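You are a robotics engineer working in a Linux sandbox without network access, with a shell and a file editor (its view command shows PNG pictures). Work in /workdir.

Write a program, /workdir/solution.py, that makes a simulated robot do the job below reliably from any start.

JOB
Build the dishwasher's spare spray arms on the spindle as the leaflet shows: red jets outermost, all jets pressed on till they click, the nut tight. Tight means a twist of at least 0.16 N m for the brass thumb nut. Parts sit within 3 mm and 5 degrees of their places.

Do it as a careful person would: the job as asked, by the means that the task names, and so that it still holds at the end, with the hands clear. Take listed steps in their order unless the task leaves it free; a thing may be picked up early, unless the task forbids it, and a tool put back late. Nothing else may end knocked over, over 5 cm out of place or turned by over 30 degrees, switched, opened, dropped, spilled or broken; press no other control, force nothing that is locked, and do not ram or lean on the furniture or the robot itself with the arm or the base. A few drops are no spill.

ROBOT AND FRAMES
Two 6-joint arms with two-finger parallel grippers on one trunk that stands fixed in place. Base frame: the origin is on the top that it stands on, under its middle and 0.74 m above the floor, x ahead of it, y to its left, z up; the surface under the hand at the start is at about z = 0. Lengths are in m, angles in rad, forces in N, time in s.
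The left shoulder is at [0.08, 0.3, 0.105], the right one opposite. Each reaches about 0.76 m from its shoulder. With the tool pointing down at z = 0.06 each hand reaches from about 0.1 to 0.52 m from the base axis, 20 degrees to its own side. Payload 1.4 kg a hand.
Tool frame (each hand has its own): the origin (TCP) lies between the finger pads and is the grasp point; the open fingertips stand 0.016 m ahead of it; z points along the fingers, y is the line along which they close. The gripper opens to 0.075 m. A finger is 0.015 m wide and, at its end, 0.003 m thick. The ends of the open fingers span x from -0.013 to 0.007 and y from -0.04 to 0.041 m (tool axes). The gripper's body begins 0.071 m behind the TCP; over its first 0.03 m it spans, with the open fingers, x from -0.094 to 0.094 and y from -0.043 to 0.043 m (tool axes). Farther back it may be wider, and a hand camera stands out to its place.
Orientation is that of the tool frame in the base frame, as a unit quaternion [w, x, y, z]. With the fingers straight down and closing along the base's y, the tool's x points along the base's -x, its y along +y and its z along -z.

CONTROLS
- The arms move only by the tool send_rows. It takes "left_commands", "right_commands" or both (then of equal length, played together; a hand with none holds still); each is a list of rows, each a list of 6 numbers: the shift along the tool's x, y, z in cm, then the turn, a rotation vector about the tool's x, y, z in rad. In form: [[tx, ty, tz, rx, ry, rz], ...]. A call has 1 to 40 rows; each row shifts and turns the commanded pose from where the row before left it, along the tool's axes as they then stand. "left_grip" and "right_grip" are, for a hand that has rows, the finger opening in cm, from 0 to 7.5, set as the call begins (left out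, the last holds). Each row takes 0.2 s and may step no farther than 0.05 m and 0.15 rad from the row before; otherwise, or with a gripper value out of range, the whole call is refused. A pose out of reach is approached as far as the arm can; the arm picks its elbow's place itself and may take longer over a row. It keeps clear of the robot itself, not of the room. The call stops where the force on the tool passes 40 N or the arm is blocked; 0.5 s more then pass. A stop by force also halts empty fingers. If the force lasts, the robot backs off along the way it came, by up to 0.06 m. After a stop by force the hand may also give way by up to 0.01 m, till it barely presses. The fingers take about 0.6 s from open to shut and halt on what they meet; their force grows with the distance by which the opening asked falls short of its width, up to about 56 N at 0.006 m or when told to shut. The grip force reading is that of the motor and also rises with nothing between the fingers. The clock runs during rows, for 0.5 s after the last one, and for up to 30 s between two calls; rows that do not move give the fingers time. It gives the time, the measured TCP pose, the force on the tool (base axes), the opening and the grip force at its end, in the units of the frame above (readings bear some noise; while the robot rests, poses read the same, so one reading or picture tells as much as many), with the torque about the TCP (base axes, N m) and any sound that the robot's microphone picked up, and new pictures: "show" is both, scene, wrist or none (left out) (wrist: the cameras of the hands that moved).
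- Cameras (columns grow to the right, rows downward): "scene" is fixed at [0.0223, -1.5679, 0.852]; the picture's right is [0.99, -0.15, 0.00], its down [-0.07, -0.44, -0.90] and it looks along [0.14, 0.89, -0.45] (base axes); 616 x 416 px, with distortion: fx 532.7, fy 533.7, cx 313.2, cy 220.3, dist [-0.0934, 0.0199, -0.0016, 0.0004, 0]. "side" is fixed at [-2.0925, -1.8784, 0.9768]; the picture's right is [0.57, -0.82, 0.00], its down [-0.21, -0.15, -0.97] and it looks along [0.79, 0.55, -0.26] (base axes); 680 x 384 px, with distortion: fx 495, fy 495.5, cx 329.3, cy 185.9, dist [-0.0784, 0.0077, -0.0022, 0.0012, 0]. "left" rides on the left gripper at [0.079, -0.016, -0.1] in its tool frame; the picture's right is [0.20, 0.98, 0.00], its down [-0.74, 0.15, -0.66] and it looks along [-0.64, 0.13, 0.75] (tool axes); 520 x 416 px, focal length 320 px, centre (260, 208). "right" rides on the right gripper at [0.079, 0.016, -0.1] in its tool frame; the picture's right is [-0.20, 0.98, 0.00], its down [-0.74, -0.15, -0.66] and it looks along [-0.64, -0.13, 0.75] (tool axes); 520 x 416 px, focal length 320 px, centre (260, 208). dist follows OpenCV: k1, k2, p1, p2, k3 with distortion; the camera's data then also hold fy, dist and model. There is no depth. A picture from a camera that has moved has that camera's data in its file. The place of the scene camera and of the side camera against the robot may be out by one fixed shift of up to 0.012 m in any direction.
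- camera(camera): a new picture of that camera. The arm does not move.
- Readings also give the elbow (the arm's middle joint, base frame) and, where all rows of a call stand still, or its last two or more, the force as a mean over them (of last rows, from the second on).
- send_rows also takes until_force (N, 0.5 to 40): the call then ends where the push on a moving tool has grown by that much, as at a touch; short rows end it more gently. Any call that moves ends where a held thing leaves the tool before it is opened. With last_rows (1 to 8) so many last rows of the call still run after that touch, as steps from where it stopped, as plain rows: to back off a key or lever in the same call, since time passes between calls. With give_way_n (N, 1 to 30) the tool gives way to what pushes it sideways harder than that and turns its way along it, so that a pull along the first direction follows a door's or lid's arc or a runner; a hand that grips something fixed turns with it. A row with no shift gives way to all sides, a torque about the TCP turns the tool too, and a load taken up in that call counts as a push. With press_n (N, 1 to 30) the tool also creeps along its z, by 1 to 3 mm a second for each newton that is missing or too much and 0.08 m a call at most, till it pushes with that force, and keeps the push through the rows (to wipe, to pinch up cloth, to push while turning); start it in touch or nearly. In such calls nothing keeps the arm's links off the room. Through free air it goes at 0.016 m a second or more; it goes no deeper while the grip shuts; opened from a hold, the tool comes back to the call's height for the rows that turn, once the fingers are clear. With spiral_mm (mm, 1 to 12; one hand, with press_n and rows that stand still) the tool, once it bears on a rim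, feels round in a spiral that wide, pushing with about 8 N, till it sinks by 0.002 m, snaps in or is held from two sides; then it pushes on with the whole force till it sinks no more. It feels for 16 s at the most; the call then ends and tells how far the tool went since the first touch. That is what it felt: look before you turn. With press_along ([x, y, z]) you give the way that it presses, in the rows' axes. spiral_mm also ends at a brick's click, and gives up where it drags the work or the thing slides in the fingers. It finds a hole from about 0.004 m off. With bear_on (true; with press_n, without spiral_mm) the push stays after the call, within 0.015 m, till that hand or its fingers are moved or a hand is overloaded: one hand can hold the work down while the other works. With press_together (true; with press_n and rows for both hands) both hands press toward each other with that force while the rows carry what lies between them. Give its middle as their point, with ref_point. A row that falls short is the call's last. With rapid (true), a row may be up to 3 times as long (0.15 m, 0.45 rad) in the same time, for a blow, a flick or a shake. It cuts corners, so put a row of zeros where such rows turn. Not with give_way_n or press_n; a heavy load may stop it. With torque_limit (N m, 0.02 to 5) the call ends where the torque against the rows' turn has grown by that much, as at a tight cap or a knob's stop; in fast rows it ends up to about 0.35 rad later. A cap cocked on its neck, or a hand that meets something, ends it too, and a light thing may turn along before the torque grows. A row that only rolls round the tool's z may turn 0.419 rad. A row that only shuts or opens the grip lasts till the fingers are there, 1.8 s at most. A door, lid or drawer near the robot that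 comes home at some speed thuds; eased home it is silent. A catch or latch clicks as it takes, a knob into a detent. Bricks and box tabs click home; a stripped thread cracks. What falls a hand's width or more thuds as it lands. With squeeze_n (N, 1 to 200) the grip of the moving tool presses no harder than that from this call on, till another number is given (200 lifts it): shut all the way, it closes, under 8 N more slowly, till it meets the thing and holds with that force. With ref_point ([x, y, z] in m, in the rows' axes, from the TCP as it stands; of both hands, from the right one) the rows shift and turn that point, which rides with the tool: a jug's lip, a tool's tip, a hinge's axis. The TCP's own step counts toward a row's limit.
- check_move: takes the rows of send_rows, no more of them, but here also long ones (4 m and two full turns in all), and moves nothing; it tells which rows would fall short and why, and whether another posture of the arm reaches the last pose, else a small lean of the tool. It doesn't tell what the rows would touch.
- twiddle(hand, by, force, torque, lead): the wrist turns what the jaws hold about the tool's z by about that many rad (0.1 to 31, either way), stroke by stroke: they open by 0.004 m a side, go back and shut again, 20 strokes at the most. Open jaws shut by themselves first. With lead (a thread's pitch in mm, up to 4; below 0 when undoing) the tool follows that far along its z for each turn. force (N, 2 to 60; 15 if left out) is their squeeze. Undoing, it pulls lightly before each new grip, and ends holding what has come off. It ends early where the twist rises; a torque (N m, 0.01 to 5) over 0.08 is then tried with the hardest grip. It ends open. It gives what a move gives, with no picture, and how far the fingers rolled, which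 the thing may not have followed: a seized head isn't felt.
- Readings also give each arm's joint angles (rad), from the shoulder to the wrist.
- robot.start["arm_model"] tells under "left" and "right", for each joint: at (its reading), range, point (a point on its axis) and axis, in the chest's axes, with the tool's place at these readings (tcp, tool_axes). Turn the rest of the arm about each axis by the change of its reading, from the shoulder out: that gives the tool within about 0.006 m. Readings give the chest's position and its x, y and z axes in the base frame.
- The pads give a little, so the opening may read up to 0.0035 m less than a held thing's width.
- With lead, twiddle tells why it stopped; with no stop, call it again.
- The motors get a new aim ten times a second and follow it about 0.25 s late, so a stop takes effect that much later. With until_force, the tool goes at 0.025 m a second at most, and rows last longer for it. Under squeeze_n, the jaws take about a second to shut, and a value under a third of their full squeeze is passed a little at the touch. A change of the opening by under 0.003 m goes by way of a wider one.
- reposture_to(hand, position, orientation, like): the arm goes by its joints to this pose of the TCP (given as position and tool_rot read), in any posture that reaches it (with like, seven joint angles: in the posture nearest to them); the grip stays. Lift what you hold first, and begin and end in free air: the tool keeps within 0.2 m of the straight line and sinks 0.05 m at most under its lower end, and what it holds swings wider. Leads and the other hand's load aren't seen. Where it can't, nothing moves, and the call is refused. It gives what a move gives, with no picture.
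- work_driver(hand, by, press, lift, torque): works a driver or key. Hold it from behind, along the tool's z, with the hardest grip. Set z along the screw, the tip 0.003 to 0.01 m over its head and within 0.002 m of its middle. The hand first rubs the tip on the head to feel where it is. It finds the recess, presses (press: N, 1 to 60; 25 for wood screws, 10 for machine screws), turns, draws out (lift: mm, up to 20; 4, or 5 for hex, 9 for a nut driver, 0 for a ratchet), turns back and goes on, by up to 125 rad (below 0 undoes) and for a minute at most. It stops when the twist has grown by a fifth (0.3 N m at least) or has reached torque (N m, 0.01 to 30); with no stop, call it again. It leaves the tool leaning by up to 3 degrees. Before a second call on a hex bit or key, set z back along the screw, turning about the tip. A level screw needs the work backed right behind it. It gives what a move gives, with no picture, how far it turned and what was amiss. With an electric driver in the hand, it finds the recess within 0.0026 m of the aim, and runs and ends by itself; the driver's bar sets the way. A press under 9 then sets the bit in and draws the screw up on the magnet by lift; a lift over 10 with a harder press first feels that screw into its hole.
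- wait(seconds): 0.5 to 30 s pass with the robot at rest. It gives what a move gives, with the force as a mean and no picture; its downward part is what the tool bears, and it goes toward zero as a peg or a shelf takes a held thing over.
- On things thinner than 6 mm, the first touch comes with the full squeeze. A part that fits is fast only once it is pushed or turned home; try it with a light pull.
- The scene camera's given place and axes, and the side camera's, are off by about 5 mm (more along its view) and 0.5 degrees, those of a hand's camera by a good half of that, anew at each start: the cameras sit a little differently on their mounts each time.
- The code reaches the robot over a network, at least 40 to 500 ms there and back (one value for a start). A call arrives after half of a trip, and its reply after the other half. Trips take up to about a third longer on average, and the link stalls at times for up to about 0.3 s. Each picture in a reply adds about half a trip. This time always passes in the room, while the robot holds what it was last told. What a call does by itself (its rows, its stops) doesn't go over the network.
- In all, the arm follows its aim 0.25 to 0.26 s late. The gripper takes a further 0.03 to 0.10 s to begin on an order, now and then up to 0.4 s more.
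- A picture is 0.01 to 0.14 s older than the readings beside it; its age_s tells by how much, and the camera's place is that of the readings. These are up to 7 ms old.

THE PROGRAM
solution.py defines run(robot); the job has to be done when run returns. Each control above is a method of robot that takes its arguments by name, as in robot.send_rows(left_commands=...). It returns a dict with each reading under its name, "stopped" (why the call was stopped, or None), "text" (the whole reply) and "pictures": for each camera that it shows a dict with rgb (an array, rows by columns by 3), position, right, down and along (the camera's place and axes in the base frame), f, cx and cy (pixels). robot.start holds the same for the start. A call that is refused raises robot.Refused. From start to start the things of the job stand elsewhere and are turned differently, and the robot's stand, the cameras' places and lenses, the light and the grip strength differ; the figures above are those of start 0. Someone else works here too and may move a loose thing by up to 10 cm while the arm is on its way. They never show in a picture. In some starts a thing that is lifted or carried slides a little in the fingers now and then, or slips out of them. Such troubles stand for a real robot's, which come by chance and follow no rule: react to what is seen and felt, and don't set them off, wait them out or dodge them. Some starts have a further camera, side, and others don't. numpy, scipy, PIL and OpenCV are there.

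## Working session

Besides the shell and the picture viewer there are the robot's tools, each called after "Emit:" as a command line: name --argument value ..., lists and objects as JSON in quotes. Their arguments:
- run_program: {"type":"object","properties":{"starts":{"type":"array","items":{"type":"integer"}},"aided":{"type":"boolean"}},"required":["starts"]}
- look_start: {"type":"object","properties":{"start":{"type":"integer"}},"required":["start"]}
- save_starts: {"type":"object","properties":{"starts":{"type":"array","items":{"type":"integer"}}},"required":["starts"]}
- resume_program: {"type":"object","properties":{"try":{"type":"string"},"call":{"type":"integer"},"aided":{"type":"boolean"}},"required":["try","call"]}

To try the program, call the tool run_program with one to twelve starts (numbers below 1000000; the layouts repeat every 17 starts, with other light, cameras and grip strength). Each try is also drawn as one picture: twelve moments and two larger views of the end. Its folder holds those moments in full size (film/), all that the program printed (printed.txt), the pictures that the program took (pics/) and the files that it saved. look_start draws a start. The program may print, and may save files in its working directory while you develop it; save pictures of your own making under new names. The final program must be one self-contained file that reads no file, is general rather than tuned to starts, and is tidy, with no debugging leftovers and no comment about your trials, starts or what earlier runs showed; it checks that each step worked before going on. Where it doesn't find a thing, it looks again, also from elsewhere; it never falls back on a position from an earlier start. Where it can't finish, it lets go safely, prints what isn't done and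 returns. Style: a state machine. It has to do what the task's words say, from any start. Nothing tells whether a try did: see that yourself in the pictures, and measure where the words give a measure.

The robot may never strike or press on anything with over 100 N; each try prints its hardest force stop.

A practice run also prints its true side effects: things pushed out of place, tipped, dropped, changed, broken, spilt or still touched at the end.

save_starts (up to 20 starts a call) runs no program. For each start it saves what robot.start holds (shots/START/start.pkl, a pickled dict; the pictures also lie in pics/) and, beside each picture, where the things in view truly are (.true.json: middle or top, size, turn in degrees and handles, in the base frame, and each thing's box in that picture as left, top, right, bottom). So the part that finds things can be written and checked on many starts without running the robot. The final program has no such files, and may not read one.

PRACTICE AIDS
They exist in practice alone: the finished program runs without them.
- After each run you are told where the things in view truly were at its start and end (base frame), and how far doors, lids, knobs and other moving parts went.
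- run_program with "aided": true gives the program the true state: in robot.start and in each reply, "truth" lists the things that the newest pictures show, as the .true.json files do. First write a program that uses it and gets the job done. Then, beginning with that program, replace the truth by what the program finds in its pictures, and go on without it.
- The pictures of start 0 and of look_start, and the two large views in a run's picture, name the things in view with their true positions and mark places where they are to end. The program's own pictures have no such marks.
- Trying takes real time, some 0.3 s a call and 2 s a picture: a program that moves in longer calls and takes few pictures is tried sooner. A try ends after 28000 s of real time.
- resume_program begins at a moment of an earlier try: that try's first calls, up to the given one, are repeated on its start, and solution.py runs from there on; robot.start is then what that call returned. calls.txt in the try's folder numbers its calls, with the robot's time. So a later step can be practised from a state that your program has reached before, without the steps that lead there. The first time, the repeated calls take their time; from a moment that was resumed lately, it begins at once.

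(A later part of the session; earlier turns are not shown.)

View /tmp/m.png

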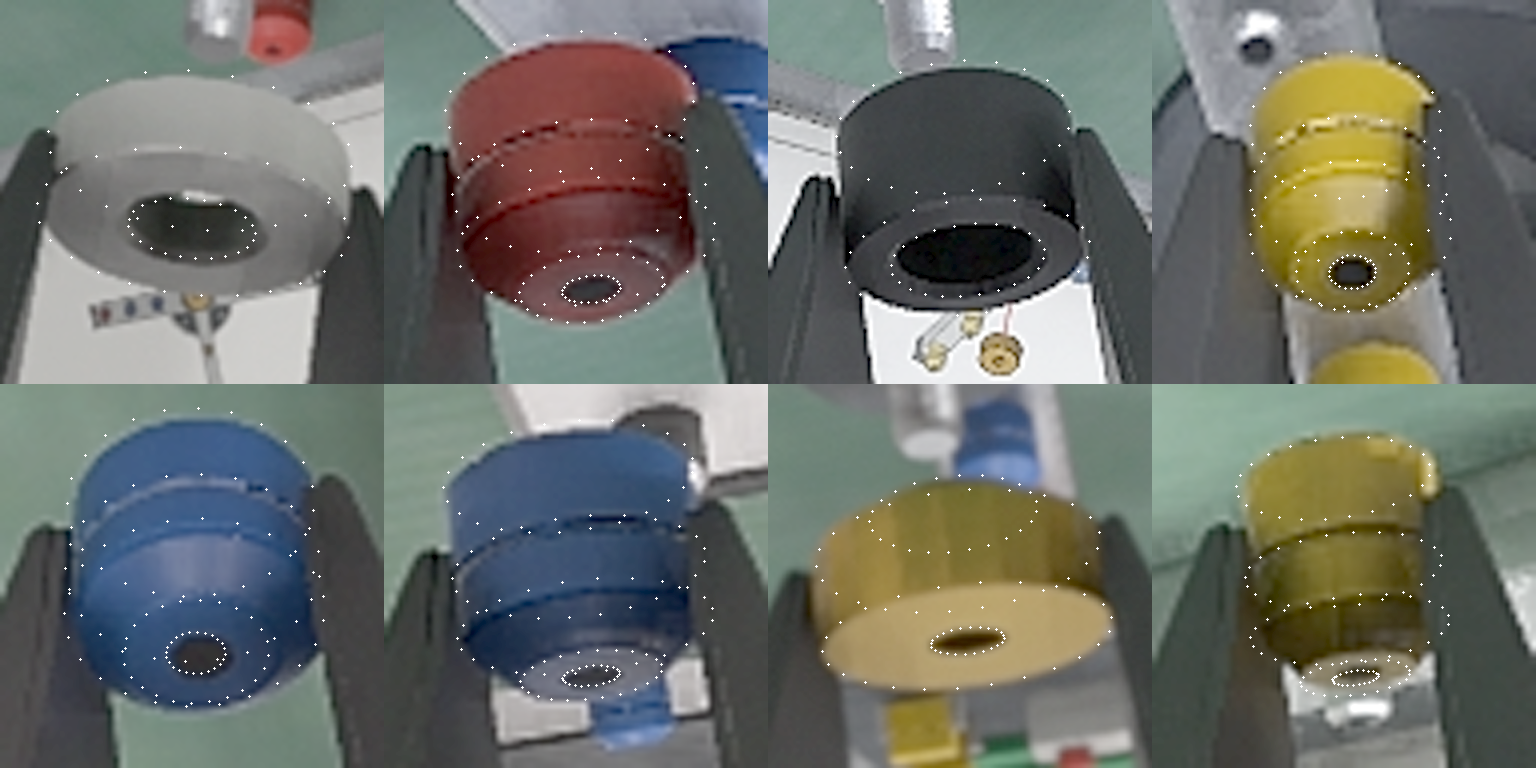

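```bash
cd /workdir && wc -l src/*.py && cat src/a_base.py src/b_hand.py
```

```text
  122 src/a_base.py
  275 src/b_hand.py
   50 src/c_parts.py
  261 src/d_vision.py
  340 src/e_bench.py
  389 src/f_plan.py
  535 src/g_job.py
 1972 total
"""Builds the dishwasher's spray arm set on its spindle.

The hands first survey the bench with their cameras. That gives a map of the parts and,
from the same pictures, the errors of the arms' readings. A state machine (class Job) then
takes the parts in the leaflet's order: it plans a grasp, looks again, picks, fits, and
checks the fit. Lengths are in m and angles in rad, in the base frame unless noted.
"""
from collections import Counter
from copy import copy
from dataclasses import dataclass, field, replace
from itertools import combinations, permutations, product

import cv2
import numpy as np
from scipy.spatial.transform import Rotation

cv2.setNumThreads(1)


# ---------------------------------------------------------------------------- geometry

UP = np.array([0.0, 0.0, 1.0])


def wrap(angle, period=2 * np.pi):
    return (angle + period / 2) % period - period / 2


def unit(vectors):
    return vectors / np.maximum(np.linalg.norm(vectors, axis=-1, keepdims=True), 1e-12)


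def level(angle):
    """Horizontal unit vectors at these angles from the base's x."""
    angle = np.asarray(angle, float)
    return np.stack([np.cos(angle), np.sin(angle), np.zeros_like(angle)], -1)


def rotation(vector):
    return Rotation.from_rotvec(vector).as_matrix()


def rotation_vector(matrix):
    return Rotation.from_matrix(matrix).as_rotvec()


def tool_axes(heading, tilt):
    """Fingers down and tilted toward `heading`, closing along a level line across it."""
    heading, tilt = np.broadcast_arrays(heading, tilt)
    across = level(heading + np.pi / 2)
    along = np.sin(tilt)[..., None] * level(heading) - np.cos(tilt)[..., None] * UP
    return np.stack([np.cross(across, along), across, along], -1)


def heading_of(axes):
    return np.arctan2(-axes[..., 0, 1], axes[..., 1, 1])


def polyline(corners, spacing):
    """Points along straight lines through the corners, without the first corner."""
    corners = np.asarray(corners, float)
    pieces = []
    for a, b in zip(corners[:-1], corners[1:]):
        count = max(1, int(np.ceil(np.linalg.norm((b - a) / spacing))))
        pieces.append(np.linspace(a, b, count + 1)[1:])
    return np.concatenate(pieces)


class Chain:
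    """Kinematics of one arm as its readings give them, for many postures at once."""

    def __init__(self, model, chest):
        self.used = [i for i, (low, high) in enumerate(model["range"]) if high > low]
        self.home = np.array(model["at"])[self.used]
        self.low, self.high = np.array(model["range"])[self.used].T
        self.points = np.array(model["point"])[self.used] + chest
        self.axes = unit(np.array(model["axis"], float)[self.used])
        self.crosses = np.cross(np.eye(3), self.axes[:, None])
        self.tcp = np.array(model["tcp"]) + chest
        self.tool = Rotation.from_matrix(np.array(model["tool_axes"]).T).as_matrix()
        self.shoulder = self.points[0]

    def forward(self, joints, jacobian=False):
        turn, shift = np.eye(3), np.zeros(3)
        axes, points = [], []
        for i, (point, cross) in enumerate(zip(self.points, self.crosses)):
            angle = (joints[..., i] - self.home[i])[..., None, None]
            pivot = turn @ point + shift
            turn = turn @ (np.eye(3) + np.sin(angle) * cross + (1 - np.cos(angle)) * (cross @ cross))
            shift = pivot - turn @ point
            axes.append(turn @ self.axes[i])
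            points.append(turn @ point + shift)
        position = turn @ self.tcp + shift
        if not jacobian:
            return position, turn @ self.tool
        axes, points = np.stack(axes, -2), np.stack(points, -2)
        columns = np.concatenate([np.cross(axes, position[..., None, :] - points), axes], -1)
        return position, turn @ self.tool, columns.swapaxes(-1, -2)

    def inverse(self, position, axes, seed=None):
        """Joint angles for these poses, and whether each pose was reached."""
        if seed is None:
            away = position - self.shoulder
            azimuth = np.arctan2(away[..., 1], away[..., 0])
            seed = np.broadcast_to(self.home, azimuth.shape + (6,)).copy()
            seed[..., 0] += np.sign(self.axes[0, 2]) * azimuth
            seed[..., 5] += np.sign(self.axes[5, 2]) * wrap(heading_of(axes) - azimuth)
        joints = np.broadcast_to(seed, position.shape[:-1] + (6,)).copy()
        weight = np.array([1, 1, 1, 0.3, 0.3, 0.3])
        for _ in range(25):
            now, now_axes, columns = self.forward(joints, True)
            twist = 0.5 * np.cross(now_axes, axes, axis=-2).sum(-1)
            miss = np.concatenate([position - now, twist], -1) * weight
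            size = np.linalg.norm(miss, axis=-1)
            if size.max() < 1e-5:
                break
            columns = columns * weight[:, None]
            rows = columns.swapaxes(-1, -2)
            step = (rows @ np.linalg.solve(columns @ rows + 1e-5 * np.eye(6), miss[..., None]))[..., 0]
            joints += step * 0.4 / np.maximum(np.abs(step).max(-1, keepdims=True), 0.4)
            joints = np.clip(joints, self.low - 0.2, self.high + 0.2)
        return joints, size < 3e-4


# ---------------------------------------------------------------------------- the hands

FRICTION = np.array([9, 24, 18, 14, 10, 10]) * 1e-3    # how far a joint trails its command
SHAKE = FRICTION * [1, 1, -1, 1, 1, 1]                 # frees all joints, hardly moves the TCP
PLAY = np.array([3.1, 0.5, 0.2, 0.4, 1.2, 1.6]) * 1e-3  # of the gears, to each side
FLEX = np.array([0, 26, 5, 48, 130, 0]) * 1e-3         # bending for each metre of the hand's lever
HAND_MIDDLE = np.array([-0.044, 0.0, -0.1])
OPEN = 0.075

# What a hand's calibration holds, with the spread expected of it: offsets of the joint
# readings, shift and turn of the camera on its mount, shift and turn of the arm's base.
ERROR_SPREAD = np.r_[np.radians([0.3, 0.8, 0.8, 3, 1.3, 2.5]), [0.004] * 3, np.radians([0.35] * 3),
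                     [0.02, 0.005, 0.008], np.radians([0.5, 1, 0.3])]


# A finger's outline in the tool frame: x, z and thickness. It flares out toward -x.
FINGER = np.array([(7, -55, 24), (7, -15, 7), (5, 16, 3), (-4, 16, 3), (-33, -15, 7),
                   (-50, -33, 15), (-100, -50, 22), (-100, -62, 24)]) * 1e-3
FINGERTIPS = np.array([[0.004, -0.0399, 0.0165], [0.004, 0.0399, 0.0165]])    # as pictured, when open


def gripper_pieces(opening):
    """Corners of the two fingers and of the palm, in the tool frame."""
    x, z, thickness = FINGER.T
    fingers = [np.vstack([np.c_[x, side * (opening / 2 + 0 * x), z], np.c_[x, side * (opening / 2 + thickness), z]])
               for side in (-1, 1)]
    return fingers + [np.array(list(product((-0.1, 0.0), (-0.06, 0.06), (-0.062, -0.08))))]


class Halted(Exception):
    """A move did not run to its end."""


@dataclass(eq=False)
class Shot:
    """A wrist picture, with the state of the arm that took it."""
    hand: "Hand"
    rgb: np.ndarray
    joints: np.ndarray
    opening: float
    focal: float
    centre: np.ndarray
    place: np.ndarray = None
    axes: np.ndarray = None
    tones: np.ndarray = None
    clear: np.ndarray = None

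    def locate(self):
        """Works out where the camera was, by the hand's present calibration."""
        self.place, self.axes = self.hand.camera(self.joints)
        return self

    def prepare(self):
        """Makes the log picture, in which contrast is the same in light and shade, and masks the gripper."""
        self.locate()
        self.tones = np.log(cv2.GaussianBlur(self.rgb.astype(np.float32), (0, 0), 0.6) + 10)
        self.clear = np.ones(self.rgb.shape[:2], np.float32)
        position, axes = self.hand.pose(self.joints)
        for piece in gripper_pieces(self.opening):
            self.hide(piece @ axes.T + position)
        return self

    def forget(self):
        self.tones = self.clear = None

    def hide(self, points):
        """Masks the convex thing that has these corners."""
        points = points[(points - self.place) @ self.axes[:, 2] > 0.02]
        if len(points) > 2:
            cv2.fillConvexPoly(self.clear, cv2.convexHull(self.project(points).round().astype(np.int32)), 0)

    def project(self, points):
        local = (points - self.place) @ self.axes
        return local[..., :2] / np.maximum(local[..., 2:], 1e-3) * self.focal + self.centre

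    def ray(self, pixels):
        flat = (pixels - self.centre) / self.focal
        return np.concatenate([flat, np.ones_like(flat[..., :1])], -1) @ self.axes.T

    def at_height(self, pixels, z):
        ray = self.ray(pixels)
        return self.place + ray * (z - self.place[2]) / np.minimum(ray[..., 2:], -1e-3)

    def shift_onto(self, pixel, point, loose=(0.0, 0.0, 0.0)):
        """The least shift that brings a point onto a pixel's ray; `loose` is a way that it goes more easily."""
        ray, weights = self.ray(pixel), np.linalg.inv(np.eye(3) + np.outer(loose, loose))
        return self.place + ray * (ray @ weights @ (point - self.place)) / (ray @ weights @ ray) - point

    def scale(self, point):
        """Pixels to the metre at this point."""
        return self.focal / np.maximum((point - self.place) @ self.axes[:, 2], 1e-3)

    def steepness(self, point):
        """Sine of the angle at which the camera looks down on this point."""
        return unit(self.place - point)[..., 2]

    def sees(self, pixels):
        return sample(self.clear, pixels) > 0.99

    def shows(self, points):
        """Which points are in plain view: unmasked, near, and seen from well above."""
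        return self.sees(self.project(points)) & (self.steepness(points) > 0.58) & \
            (np.linalg.norm(points - self.place, axis=-1) < 0.42) & ((points - self.place) @ self.axes[:, 2] > 0.05)


def sample(picture, pixels):
    """The picture's values at these pixels; zero outside it."""
    grid = np.float32(pixels).reshape(-1, pixels.shape[-2] if pixels.ndim > 1 else 1, 2)
    values = cv2.remap(picture, np.clip(grid, -9, 9999), None, cv2.INTER_LINEAR)
    return values.reshape(pixels.shape[:-1] + picture.shape[2:])


class Hand:
    """One arm with its gripper and camera. Poses here are true ones, not read ones."""

    def __init__(self, robot, side):
        start = robot.start
        self.robot, self.side = robot, side
        self.chain = Chain(start["arm_model"][side], np.array(start["chest position"]))
        self.error = np.zeros(len(ERROR_SPREAD))
        self.sag = np.zeros(6)
        self.heard = []
        self.read(start)
        self.resync()
        picture = start["pictures"][side]
        position, axes = self.command
        self.mount = axes.T @ (picture["position"] - position), axes.T @ self.picture_axes(picture)

    @staticmethod
    def picture_axes(picture):
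        columns = np.array([picture["right"], picture["down"], picture["along"]]).T
        return Rotation.from_matrix(columns).as_matrix()

    def read(self, reply):
        key = self.side + "_"
        w, x, y, z = reply[key + "tool_rot"]
        self.reading = np.array(reply[key + "position"]), Rotation.from_quat([x, y, z, w]).as_matrix()
        seed = np.array(reply[key + "joint angles"])[self.chain.used]
        self.joints = self.chain.inverse(*self.reading, seed)[0]
        self.opening = reply[key + "width"]
        self.twist = reply[key + "wrist_torque"][2]
        if reply.get("heard"):
            self.heard.append(str(reply["heard"]))

    def resync(self):
        """After a stop the robot takes the measured pose for the commanded one."""
        self.command = self.reading
        self.ordered = self.aim = self.joints

    def anchor(self):
        """Rows are relative; this one absolute move makes the commanded pose exactly known."""
        position, axes = self.command
        x, y, z, w = Rotation.from_matrix(axes).as_quat().tolist()
        self.read(self.robot.reposture_to(hand=self.side, position=position.tolist(), orientation=[w, x, y, z]))

    def pose(self, joints, error=None):
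        error = self.error if error is None else error
        position, axes = self.chain.forward(joints + error[:6])
        turn, base = rotation(error[15:18]), self.chain.shoulder
        return (position - base) @ turn.T + base + error[12:15], turn @ axes

    def camera(self, joints, error=None):
        error = self.error if error is None else error
        position, axes = self.pose(joints, error)
        place, turn = self.camera_in_tool(error)
        return position + axes @ place, axes @ turn

    def camera_in_tool(self, error=None):
        error = self.error if error is None else error
        return self.mount[0] + error[6:9], self.mount[1] @ rotation(error[9:12])

    def bending(self, joints):
        """How far the hand's weight turns the links away from their readings."""
        _, axes, columns = self.chain.forward(joints, True)
        lever = columns[..., 2, :] + np.cross(columns[..., 3:, :], (axes @ HAND_MIDDLE)[..., None], axis=-2)[..., 2, :]
        return -FLEX * lever

    def links(self, joints):
        """Where the links stand: bent, and behind the motors by the gears' play."""
        return joints + self.bending(joints) - PLAY * np.tanh((self.ordered - joints) / 0.005)

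    def now(self):
        return self.pose(self.links(self.joints))

    def planned(self, joints):
        return self.pose(joints + self.bending(joints))

    def solve(self, position, axes, seed=None):
        """Joint readings for true poses, and how far each is from a joint's limit."""
        turn, base = rotation(self.error[15:18]), self.chain.shoulder
        joints, reached = self.chain.inverse((position - self.error[12:15] - base) @ turn + base,
                                             turn.T @ axes, seed)
        joints = joints - self.error[:6]
        joints = joints - self.bending(joints)
        room = np.minimum(joints - self.chain.low, self.chain.high - joints).min(-1)
        return joints, np.where(reached, room, -1.0)

    def rows(self, orders):
        """Rows for send_rows that lead through these joint angles, and the angles of each."""
        path = np.vstack([self.ordered, np.clip(orders, self.chain.low + 0.004, self.chain.high - 0.004)])
        positions, axes = self.chain.forward(path)
        turns = rotation_vector(axes[:-1].swapaxes(1, 2) @ axes[1:])
        counts = np.maximum(np.linalg.norm(np.diff(positions, axis=0), axis=1) / 0.042,
                            np.linalg.norm(turns, axis=1) / 0.135)
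        path = np.concatenate([np.linspace(a, b, int(n) + 2)[1:] for a, b, n in zip(path, path[1:], counts)])
        positions, axes = self.chain.forward(path)
        before = np.concatenate([[self.command[1]], axes[:-1]])
        shifts = np.einsum("ni,nij->nj", np.diff(np.vstack([self.command[0], positions]), axis=0), before)
        return np.hstack([100 * shifts, rotation_vector(before.swapaxes(1, 2) @ axes)]), path

    def send(self, orders, opening=None, **options):
        rows, path = self.rows(orders)
        if opening is not None:
            options[self.side + "_grip"] = float(100 * np.clip(opening, 0, OPEN))
        for first in range(0, len(rows), 40):
            last = min(first + 40, len(rows))
            options[self.side + "_commands"] = rows[first:last].tolist()
            reply = self.robot.send_rows(**options)
            self.read(reply)
            self.ordered = path[last - 1]
            self.command = self.chain.forward(self.ordered)
            if reply["stopped"] or "commanded pose is now" in reply["text"] or any("reach" in k for k in reply):
                self.resync()
                raise Halted(reply["stopped"] or "a pose was out of reach")

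    def follow(self, path, rest=0, **options):
        """Goes through joint waypoints, with the command ahead by each joint's friction."""
        steps = np.diff(np.vstack([self.aim, path]), axis=0)
        orders = path + self.sag + 0.8 * FRICTION * np.tanh(steps / 0.004)
        self.aim = path[-1]
        self.send(np.vstack([orders] + [orders[-1]] * rest), **options)

    def line(self, position, axes, spacing):
        """Joint waypoints of the straight way from where the hand is aimed to this pose."""
        start, start_axes = self.planned(self.aim)
        turn = rotation_vector(axes @ start_axes.T)
        count = int(max(np.linalg.norm(position - start) / spacing, np.linalg.norm(turn) / 0.1)) + 1
        shares = np.linspace(0, 1, count + 1)[1:, None]
        path, room = self.solve(start + shares * (position - start), rotation(shares * turn) @ start_axes, self.aim)
        if room.min() < -0.02:
            raise Halted("a pose is out of reach")
        return path

    def glide(self, path, calming=0, opening=None):
        """Goes through joint waypoints with a slight shake, so that friction holds no joint back."""
        strength = np.r_[np.full(len(path), 1.3), np.linspace(1.6, 0.6, calming), 0, 0]
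        path = np.vstack([path] + [path[-1]] * (calming + 2))
        self.aim = path[-1]
        self.send(path + self.sag + (strength * (-1) ** np.arange(len(path)))[:, None] * SHAKE, opening)

    def settle(self, position, axes, sideways=0.001, upright=0.0015, tries=3, spacing=0.005):
        """Goes straight to a pose and works off what is left of the error. Gives that rest."""
        for _ in range(tries):
            self.glide(self.line(position, axes, spacing), calming=12)
            miss = self.now()[0] - position
            behind = self.aim + self.bending(self.joints) - self.links(self.joints)
            self.sag = np.clip(self.sag + 0.7 * behind, -0.02, 0.02)
            if np.linalg.norm(miss[:2]) < sideways and abs(miss[2]) < upright:
                break
        return miss

    def grip(self, opening):
        self.send(np.tile(self.ordered, (6 if opening == 0 else 4, 1)), opening=opening, squeeze_n=200)

    def hears(self, sound):
        return any(sound in text for text in self.heard)

    def shot(self):
        picture = self.robot.camera(camera=self.side)["pictures"][self.side]
        axes = self.picture_axes(picture) @ self.mount[1].T
        joints = self.chain.inverse(picture["position"] - axes @ self.mount[0], axes, self.joints)[0]
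        centre = np.array([picture["cx"], picture["cy"]]) - 0.5
        return Shot(self, np.asarray(picture["rgb"]), self.links(joints), self.opening, picture["f"], centre).locate()
```

```bash
cd /workdir && cat src/c_parts.py src/d_vision.py
```

```text
# ---------------------------------------------------------------------------- the kit

@dataclass(frozen=True)
class Kind:
    """A kind of part: a round body with a hole, and for the two arms a bar with nipples."""
    name: str
    radius: float
    height: float
    hole: float
    count: int = 1
    seat: float = 0.0            # height of its foot once it is built in
    grip: float = 0.003          # how far above its foot the fingers end
    half_length: float = 0.0
    half_width: float = 0.0
    nipples: tuple = ()
    nipple_radius: float = 0.0
    shades: tuple = (0, 256)     # how bright a grey part's top may look

    @property
    def is_arm(self):
        return self.half_length > 0

    @property
    def is_jet(self):
        return self.count > 1


MAT = 0.003
NIPPLE = 0.008                   # how far a nipple stands up from its bar
SPINDLE = Kind("spindle", 0.045, 0.006, 0.0175, shades=(25, 125))
SPINDLE_SECTIONS = ((0.045, 0.003, 0.009), (0.0175, 0.009, 0.029), (0.0067, 0.029, 0.099), (0.004, 0.099, 0.111))
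SPINDLE_TIP = 0.111
RING = Kind("slide ring", 0.0171, 0.009, 0.007, seat=0.029, grip=0.0015, shades=(120, 256))
WIDE = Kind("wide wash arm", 0.0219, 0.026, 0.007, seat=0.038, grip=0.008, half_length=0.149, half_width=0.012,
            nipples=(-0.131, -0.093, -0.055, 0.055, 0.093, 0.131), nipple_radius=0.004, shades=(60, 200))
BLUE = Kind("blue wash jet", 0.009, 0.015, 0.002, count=4, grip=0.0045)
RED = Kind("red drive jet", 0.009, 0.015, 0.002, count=2, grip=0.0045)
BUSH = Kind("spacer bush", 0.0127, 0.016, 0.008, seat=0.064, shades=(10, 105))
THIN = Kind("thin rinse arm", 0.0158, 0.020, 0.007, seat=0.080, grip=0.004, half_length=0.13, half_width=0.0075,
            nipples=(-0.112, -0.061, 0.061, 0.112), nipple_radius=0.0026, shades=(60, 200))
YELLOW = Kind("yellow rinse jet", 0.007, 0.015, 0.0016, count=4, grip=0.0045)
NUT = Kind("brass thumb nut", 0.0157, 0.015, 0.004, seat=0.100, grip=0.005)
PARTS = (RING, WIDE, BLUE, RED, BUSH, THIN, YELLOW, NUT)
WANTED_YAW = {WIDE: np.pi / 2, THIN: 0.0}
JET_PLACES = {BLUE: [(WIDE, d) for d in WIDE.nipples[1:-1]],
              RED: [(WIDE, WIDE.nipples[0]), (WIDE, WIDE.nipples[-1])],
              YELLOW: [(THIN, d) for d in THIN.nipples]}
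NUT_PITCH, NUT_CATCHES = 0.00125, 0.1065      # the height of its foot when the thread takes it


# ---------------------------------------------------------------------------- finding things in a picture

def colour_masks(rgb):
    red, green, blue = np.moveaxis(rgb.astype(np.float32) + 4, -1, 0)
    return {BLUE: (blue > 1.25 * green) & (blue > 1.7 * red),
            RED: (red > 1.6 * green) & (red > 1.5 * blue),
            YELLOW: (green > 1.6 * blue) & (red > 0.95 * green) & (red < 1.6 * green)}


def is_mat(rgb):
    red, green, blue = np.moveaxis(rgb.astype(np.float32) + 4, -1, 0)
    return (green > 1.12 * red) & (green * green > 1.25 * red * blue) & (green > 0.95 * blue)


def circle(centre, radius, axis=UP, count=32):
    """Points on a circle, and its tangents there."""
    first = unit(np.cross(axis, [0.0, 1.0, 0.0] if abs(axis[1]) < 0.9 else [1.0, 0.0, 0.0]))
    angles = np.linspace(0, 2 * np.pi, count, endpoint=False)[:, None]
    outward = np.cos(angles) * first + np.sin(angles) * np.cross(axis, first)
    return centre + radius * outward, np.cross(axis, outward)


def find_dot(shot, point, radius, reach):
    """The darkest dot of this radius within `reach` of a point: its pixel and its contrast."""
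    pixel, scale = shot.project(point), shot.scale(point)
    blur = max(0.7, 0.62 * radius * scale * np.sqrt(shot.steepness(point)))
    half = int(reach * scale + 5 * blur + 3)
    if not shot.sees(pixel):
        return pixel, 0.0
    patch = cv2.getRectSubPix(shot.tones.max(2), (2 * half + 1,) * 2, tuple(pixel.tolist()))
    contrast = cv2.GaussianBlur(patch, (0, 0), 1.8 * blur) - cv2.GaussianBlur(patch, (0, 0), blur)
    rows, columns = np.mgrid[-half:half + 1, -half:half + 1]
    peaks = (contrast == cv2.dilate(contrast, None)) & (np.hypot(rows, columns) <= reach * scale + 1)
    if not peaks.any():
        return pixel, 0.0
    row, column = np.unravel_index(np.where(peaks, contrast, -9).argmax(), contrast.shape)
    fine = [0.5 * (a - c) / min(a + c - 2 * b, -1e-9)
            for a, b, c in (contrast[row, column - 1:column + 2], contrast[row - 1:row + 2, column])]
    return pixel + [column - half, row - half] + fine, float(contrast[row, column])


def find_nipple(shot, arm, top):
    """The pixel of a nipple's top, a dark bore in a bright dome on a dark post; None if it isn't seen."""
    toward = shot.place - top
    rim = arm.nipple_radius * level(np.arctan2(toward[1], toward[0]) + np.array([-0.7, 0, 0.7]))
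    probes = np.array([top + 0.1 * rim, top + 0.75 * rim - 0.0007 * UP, top + rim - 0.0045 * UP])
    steps = np.linspace(-0.004, 0.004, 41) * shot.scale(top)
    shifts = np.stack(np.meshgrid(steps, steps), -1).reshape(-1, 2)
    pixels = shot.project(probes)[:, :, None] + shifts
    grey = cv2.GaussianBlur(shot.tones.mean(2), (0, 0), 0.0003 * shot.scale(top))
    bore, dome, post = sample(grey, pixels).mean(1)
    score = np.sqrt(np.maximum(dome - bore, 0) * np.maximum(dome - post, 0)) * shot.sees(pixels[0, 1])
    return shot.project(top) + shifts[score.argmax()] if score.max() > 0.55 else None


def blobs(shot):
    """Patches in a jet's colour and of about its size: kind, middle if it lies on the bench, pixels."""
    height, width = shot.rgb.shape[:2]
    for kind, mask in colour_masks(shot.rgb).items():
        mask = cv2.morphologyEx(mask.astype(np.uint8), cv2.MORPH_CLOSE, np.ones((3, 3)))
        for outline in cv2.findContours(mask, cv2.RETR_EXTERNAL, cv2.CHAIN_APPROX_NONE)[0]:
            if len(outline) < 20:
                continue
            hull = cv2.convexHull(outline)
            moments, pixels = cv2.moments(hull), outline[:, 0].astype(float)
            if moments["m00"] < 40 or pixels.min() < 1 or (pixels.max(0) > [width - 2, height - 2]).any():
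                continue
            middle = shot.at_height(np.array([moments["m10"], moments["m01"]]) / moments["m00"], 0.009)
            rims = [circle(middle + dz * UP, r * kind.radius, count=16)[0]
                    for r, dz in ((1, -0.007), (1, 0.005), (0.5, 0.008))]
            expected = cv2.contourArea(cv2.convexHull(np.float32(shot.project(np.vstack(rims)))))
            if shot.steepness(middle) > 0.4 and 0.6 < moments["m00"] / expected < 1.4 \
                    and cv2.contourArea(outline) > 0.75 * moments["m00"]:
                yield kind, middle, pixels


def find_jets(shot):
    """Upright jets, by their colour and the dark orifice on top."""
    for kind, middle, _ in blobs(shot):
        pixel, contrast = find_dot(shot, middle + 0.008 * UP, kind.hole, 0.004)
        if contrast > 0.04:
            yield kind, pixel, contrast


def outline(shot, foot, sections, hole=0.0, axis=UP):
    """The visible edges of a stack of cylinders (radius, from, to): points and tangents."""
    across = unit(np.cross(axis, shot.place - foot))
    edges = [circle(foot + sections[-1][2] * axis, hole, axis, 24)] if hole else []
    for radius, low, high in sections:
        count = int(np.clip(radius * 2400, 16, 64))
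        edges += [circle(foot + level_ * axis, radius, axis, count) for level_ in (low, high)]
        for side, level_ in product((-1, 1), np.arange(low + 0.002, high - 0.001, 0.003)):
            edges.append(([foot + level_ * axis + side * radius * across], [axis]))
    points, tangents = (np.concatenate(part) for part in zip(*edges))
    toward = points[:, None] - foot + unit(shot.place - points)[:, None] * np.geomspace(0.001, 0.13, 24)[:, None]
    along = toward @ axis
    out = np.linalg.norm(toward - along[..., None] * axis, axis=-1)
    hidden = np.any([(out < radius - 2e-4) & (along > low) & (along < high) for radius, low, high in sections], (0, 2))
    return points[~hidden], tangents[~hidden]


def trace(shot, points, tangents, anchor, reach, depth=0.06):
    """Shifts model edges onto the picture's edges, by up to `reach` across the line of sight and
    a share `depth` along it. Gives the anchor's new place and the share of the edges found."""
    pixels = shot.project(points)
    visible = shot.sees(pixels)
    if visible.mean() < 0.4:
        return anchor, 0.0
    points, tangents, pixels = points[visible], tangents[visible], pixels[visible]
    normals = unit(shot.project(points + 1e-4 * tangents) - pixels)[:, ::-1] * [1, -1]
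    scale = shot.scale(anchor)
    moves = np.array([shot.axes[:, 0] / scale, shot.axes[:, 1] / scale, (anchor - shot.place) * depth / 3])
    gains = np.stack([((shot.project(points + move) - pixels) * normals).sum(1) for move in moves], 1)
    span = int(np.ceil(reach * scale))
    width = int(1.5 * span + 3 * np.abs(gains[:, 2]).max()) + 3
    offsets = np.arange(-width, width + 0.1, 0.5)
    lines = pixels[:, None] + offsets[:, None] * normals[:, None]
    slope = np.linalg.norm(sample(shot.tones, lines + normals[:, None]) - sample(shot.tones, lines - normals[:, None]), axis=2)
    slope *= sample(cv2.erode(shot.clear, None, borderValue=0), lines)
    before, after = np.roll(slope, 1, 1), np.roll(slope, -1, 1)
    strength = ((slope >= before) & (slope > after)) * slope ** 2 / (slope ** 2 + 0.09 ** 2)
    places = offsets + 0.25 * (before - after) / np.minimum(before + after - 2 * slope, -1e-6)
    votes = cv2.GaussianBlur(strength, (9, 1), 1.6)
    steps = np.arange(-span, span + 1)
    trials = np.stack(np.meshgrid(steps, steps, np.arange(-3, 4)), -1).reshape(-1, 3)
    index = np.rint(2 * (trials @ gains.T + width)).astype(int)
    shift = trials[votes[np.arange(len(points)), index].sum(1).argmax()].astype(float)
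    for _ in range(4):
        miss = places - (gains @ shift)[:, None]
        weight = strength * np.exp(-0.5 * (miss / max(0.9, 0.0006 * scale)) ** 2)
        miss, weight = (np.take_along_axis(a, weight.argmax(1)[:, None], 1)[:, 0] for a in (miss, weight))
        shift += np.linalg.solve(gains.T * weight @ gains + 0.05 * np.eye(3), gains.T @ (weight * miss))
    return anchor + shift @ moves, float(weight.mean())


def trace_part(shot, kind, top, reach, axis=UP, depth=0.06):
    """Fits a round part near where the middle of its top is thought to be."""
    if kind is SPINDLE:
        edges = outline(shot, top - 0.009 * UP, SPINDLE_SECTIONS[:2])
    else:
        edges = outline(shot, top, [(kind.radius, -kind.height, 0.0)], kind.hole, axis)
    return trace(shot, *edges, top, reach, depth)


def top_colour(shot, kind, top):
    pixels = shot.project(circle(top, (kind.radius + kind.hole) / 2)[0])
    colours = sample(shot.rgb, pixels[shot.sees(pixels)]).astype(float)
    middle = np.median(colours, 0)
    return middle, np.percentile(np.abs(colours - middle).max(1), 75) / (middle.mean() + 20)


def circle_kernels(radius):
    """Kernels that sum, round a circle, how well the edges run along it."""
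    size = int(radius + 3)
    rows, columns = np.mgrid[-size:size + 1, -size:size + 1].astype(np.float32)
    ring = np.exp(-0.5 * ((np.hypot(rows, columns) - radius) / 0.7) ** 2)
    angle = 2 * np.arctan2(rows, columns)
    return ring * np.cos(angle) / ring.sum(), ring * np.sin(angle) / ring.sum()


def round_candidates(shot, kinds, cell=0.0015, half=0.36, z=0.018):
    """Places where a view from above shows a part's two concentric circles."""
    ticks = np.arange(-half, half, cell)
    grid = np.stack(np.broadcast_arrays(shot.place[0] + ticks, shot.place[1] + ticks[:, None], z), -1)
    pixels = shot.project(grid)
    valid = (shot.sees(pixels) & (shot.steepness(grid) > 0.45)).astype(np.uint8)
    left, top, width, height = cv2.boundingRect(valid)
    if min(width, height) < 30:
        return
    grid, pixels, valid = (a[top:top + height, left:left + width] for a in (grid, pixels, valid))
    above = sample(shot.tones, pixels)
    dx, dy = cv2.Sobel(above, -1, 1, 0) / 4, cv2.Sobel(above, -1, 0, 1) / 4
    xx, yy, xy = ((a * b) @ np.ones(3, np.float32) for a, b in ((dx, dx), (dy, dy), (dx, dy)))
    gain = cv2.erode(valid, None) / (xx + yy + np.float32(0.12 ** 2))
    field_ = (xx - yy) * gain, 2 * xy * gain

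    def roundness(radius):
        return sum(cv2.filter2D(f, -1, k) for f, k in zip(field_, circle_kernels(radius / cell)))

    for kind in kinds:
        top_z = kind.height + MAT
        zoom = (shot.place[2] - z) / (shot.place[2] - top_z)
        score = roundness(kind.radius * zoom)
        if kind is not SPINDLE:
            score = np.sqrt(np.maximum(score, 0) * np.maximum(roundness(kind.hole * zoom), 0))
        rows, columns = np.nonzero((score == cv2.dilate(score, np.ones((15, 15)))) & (score > 0.3))
        for i in np.argsort(-score[rows, columns])[:3]:
            yield kind, shot.at_height(pixels[rows[i], columns[i]], top_z), score[rows[i], columns[i]]


def colour_fits(shot, kind, top, evenness):
    """Whether the top of what lies here has this part's colour."""
    if shot.sees(shot.project(circle(top, (kind.radius + kind.hole) / 2)[0])).mean() < 0.4:
        return False
    colour, spread = top_colour(shot, kind, top)
    red, green, blue = colour + 4
    if kind is NUT:
        return spread < 1.6 * evenness and 0.95 < red / green < 1.6 and blue < 0.92 * green
    darkest, brightest = kind.shades
    grey = colour.min() + 12 > 0.75 * colour.max()
    return grey and darkest < colour.mean() < brightest and spread < evenness * (2.5 if kind is SPINDLE else 1)


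def bar_yaw(shot, kind, top, yaws):
    """Which of these turns about its hub puts an arm's long edges on the picture's, and how well."""
    distances = np.arange(kind.radius + 0.008, kind.half_length, 0.005)
    along, across = level(yaws)[:, None], level(yaws + np.pi / 2)[:, None]
    middle = top - NIPPLE * UP + along * np.r_[-distances, distances][:, None]
    near = np.sign(((shot.place - middle) * across).sum(-1, keepdims=True)) * kind.half_width * across
    strengths, visible = [], True
    for edge in (middle + near, middle - near, middle + near - (kind.height - NIPPLE) * UP):
        pixels = shot.project(edge)
        normals = unit(shot.project(edge + 1e-4 * along) - pixels)[..., ::-1] * [1, -1]
        spacing = np.maximum(1.0, 0.0007 * shot.scale(edge))[..., None]
        tones = np.stack([sample(shot.tones, pixels + i * spacing * normals) for i in range(-2, 3)])
        slope = np.linalg.norm(tones[2:] - tones[:-2], axis=-1)
        slope = 0.7 * slope.max(0) + 0.3 * slope[1]
        strengths.append(slope ** 2 / (slope ** 2 + 0.15 ** 2))
        visible = visible & shot.sees(pixels + 3 * normals) & shot.sees(pixels - 3 * normals)
    first, second, third = (np.sum(a * visible, 1) / (visible.sum(1) + 5) for a in strengths)
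    score = np.sqrt(second * (np.maximum(first, third) + first + third) / 3)
    best = score.argmax()
    offsets = wrap(yaws - yaws[best], np.pi)
    weight = np.maximum(score - 0.85 * score[best], 1e-9) * (np.abs(offsets) < 0.07)
    return yaws[best] + weight @ offsets / weight.sum(), float(score[best])


def find_fingertips(shots):
    """Pixels of the two open fingertips, in what stays the same over one hand's pictures."""
    place, axes = shots[0].hand.mount
    local = (FINGERTIPS - place) @ axes
    tips = []
    for column, row in (local[:, :2] / local[:, 2:] * shots[0].focal + shots[0].centre - [32, 28]).astype(int):
        steady = np.percentile([s.rgb[row:row + 64, column:column + 64].mean(2) for s in shots], 70, axis=0)
        steady = cv2.resize(np.float32(steady), None, fx=4, fy=4, interpolation=cv2.INTER_CUBIC)
        dark = np.uint8(steady < (np.percentile(steady, 4) + np.percentile(steady[:128], 30)) / 2)
        count, labels, stats, _ = cv2.connectedComponentsWithStats(cv2.morphologyEx(dark, cv2.MORPH_OPEN, np.ones((5, 5))))
        if count < 2:
            return None
        finger = 1 + stats[1:, cv2.CC_STAT_AREA].argmax()
        top = stats[finger, cv2.CC_STAT_TOP]
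        rows, columns = np.nonzero(labels[top:top + 12] == finger)
        tips.append([column + (columns.mean() + 0.5) / 4 - 0.5, row + (top + rows.mean() + 0.5) / 4 - 0.5])
    return np.array(tips)


def find_round(shot, kind, top, reach):
    """A round part or an arm's hub near this place: its pixel, the fit's quality and its yaw."""
    if not colour_fits(shot, kind, top, 0.3):
        return None
    fitted, quality = trace_part(shot, kind, top, reach)
    if quality < (0.52 if kind is SPINDLE else 0.57) or not colour_fits(shot, kind, fitted, 0.14):
        return None
    pixel, yaw = shot.project(fitted), 0.0
    if kind.is_arm or kind is RING:
        yaw, bar = bar_yaw(shot, kind if kind.is_arm else THIN, shot.at_height(pixel, top[2]), np.radians(np.arange(180)))
        if (bar > 0.47) != kind.is_arm:
            return None
    return pixel, quality, yaw
```

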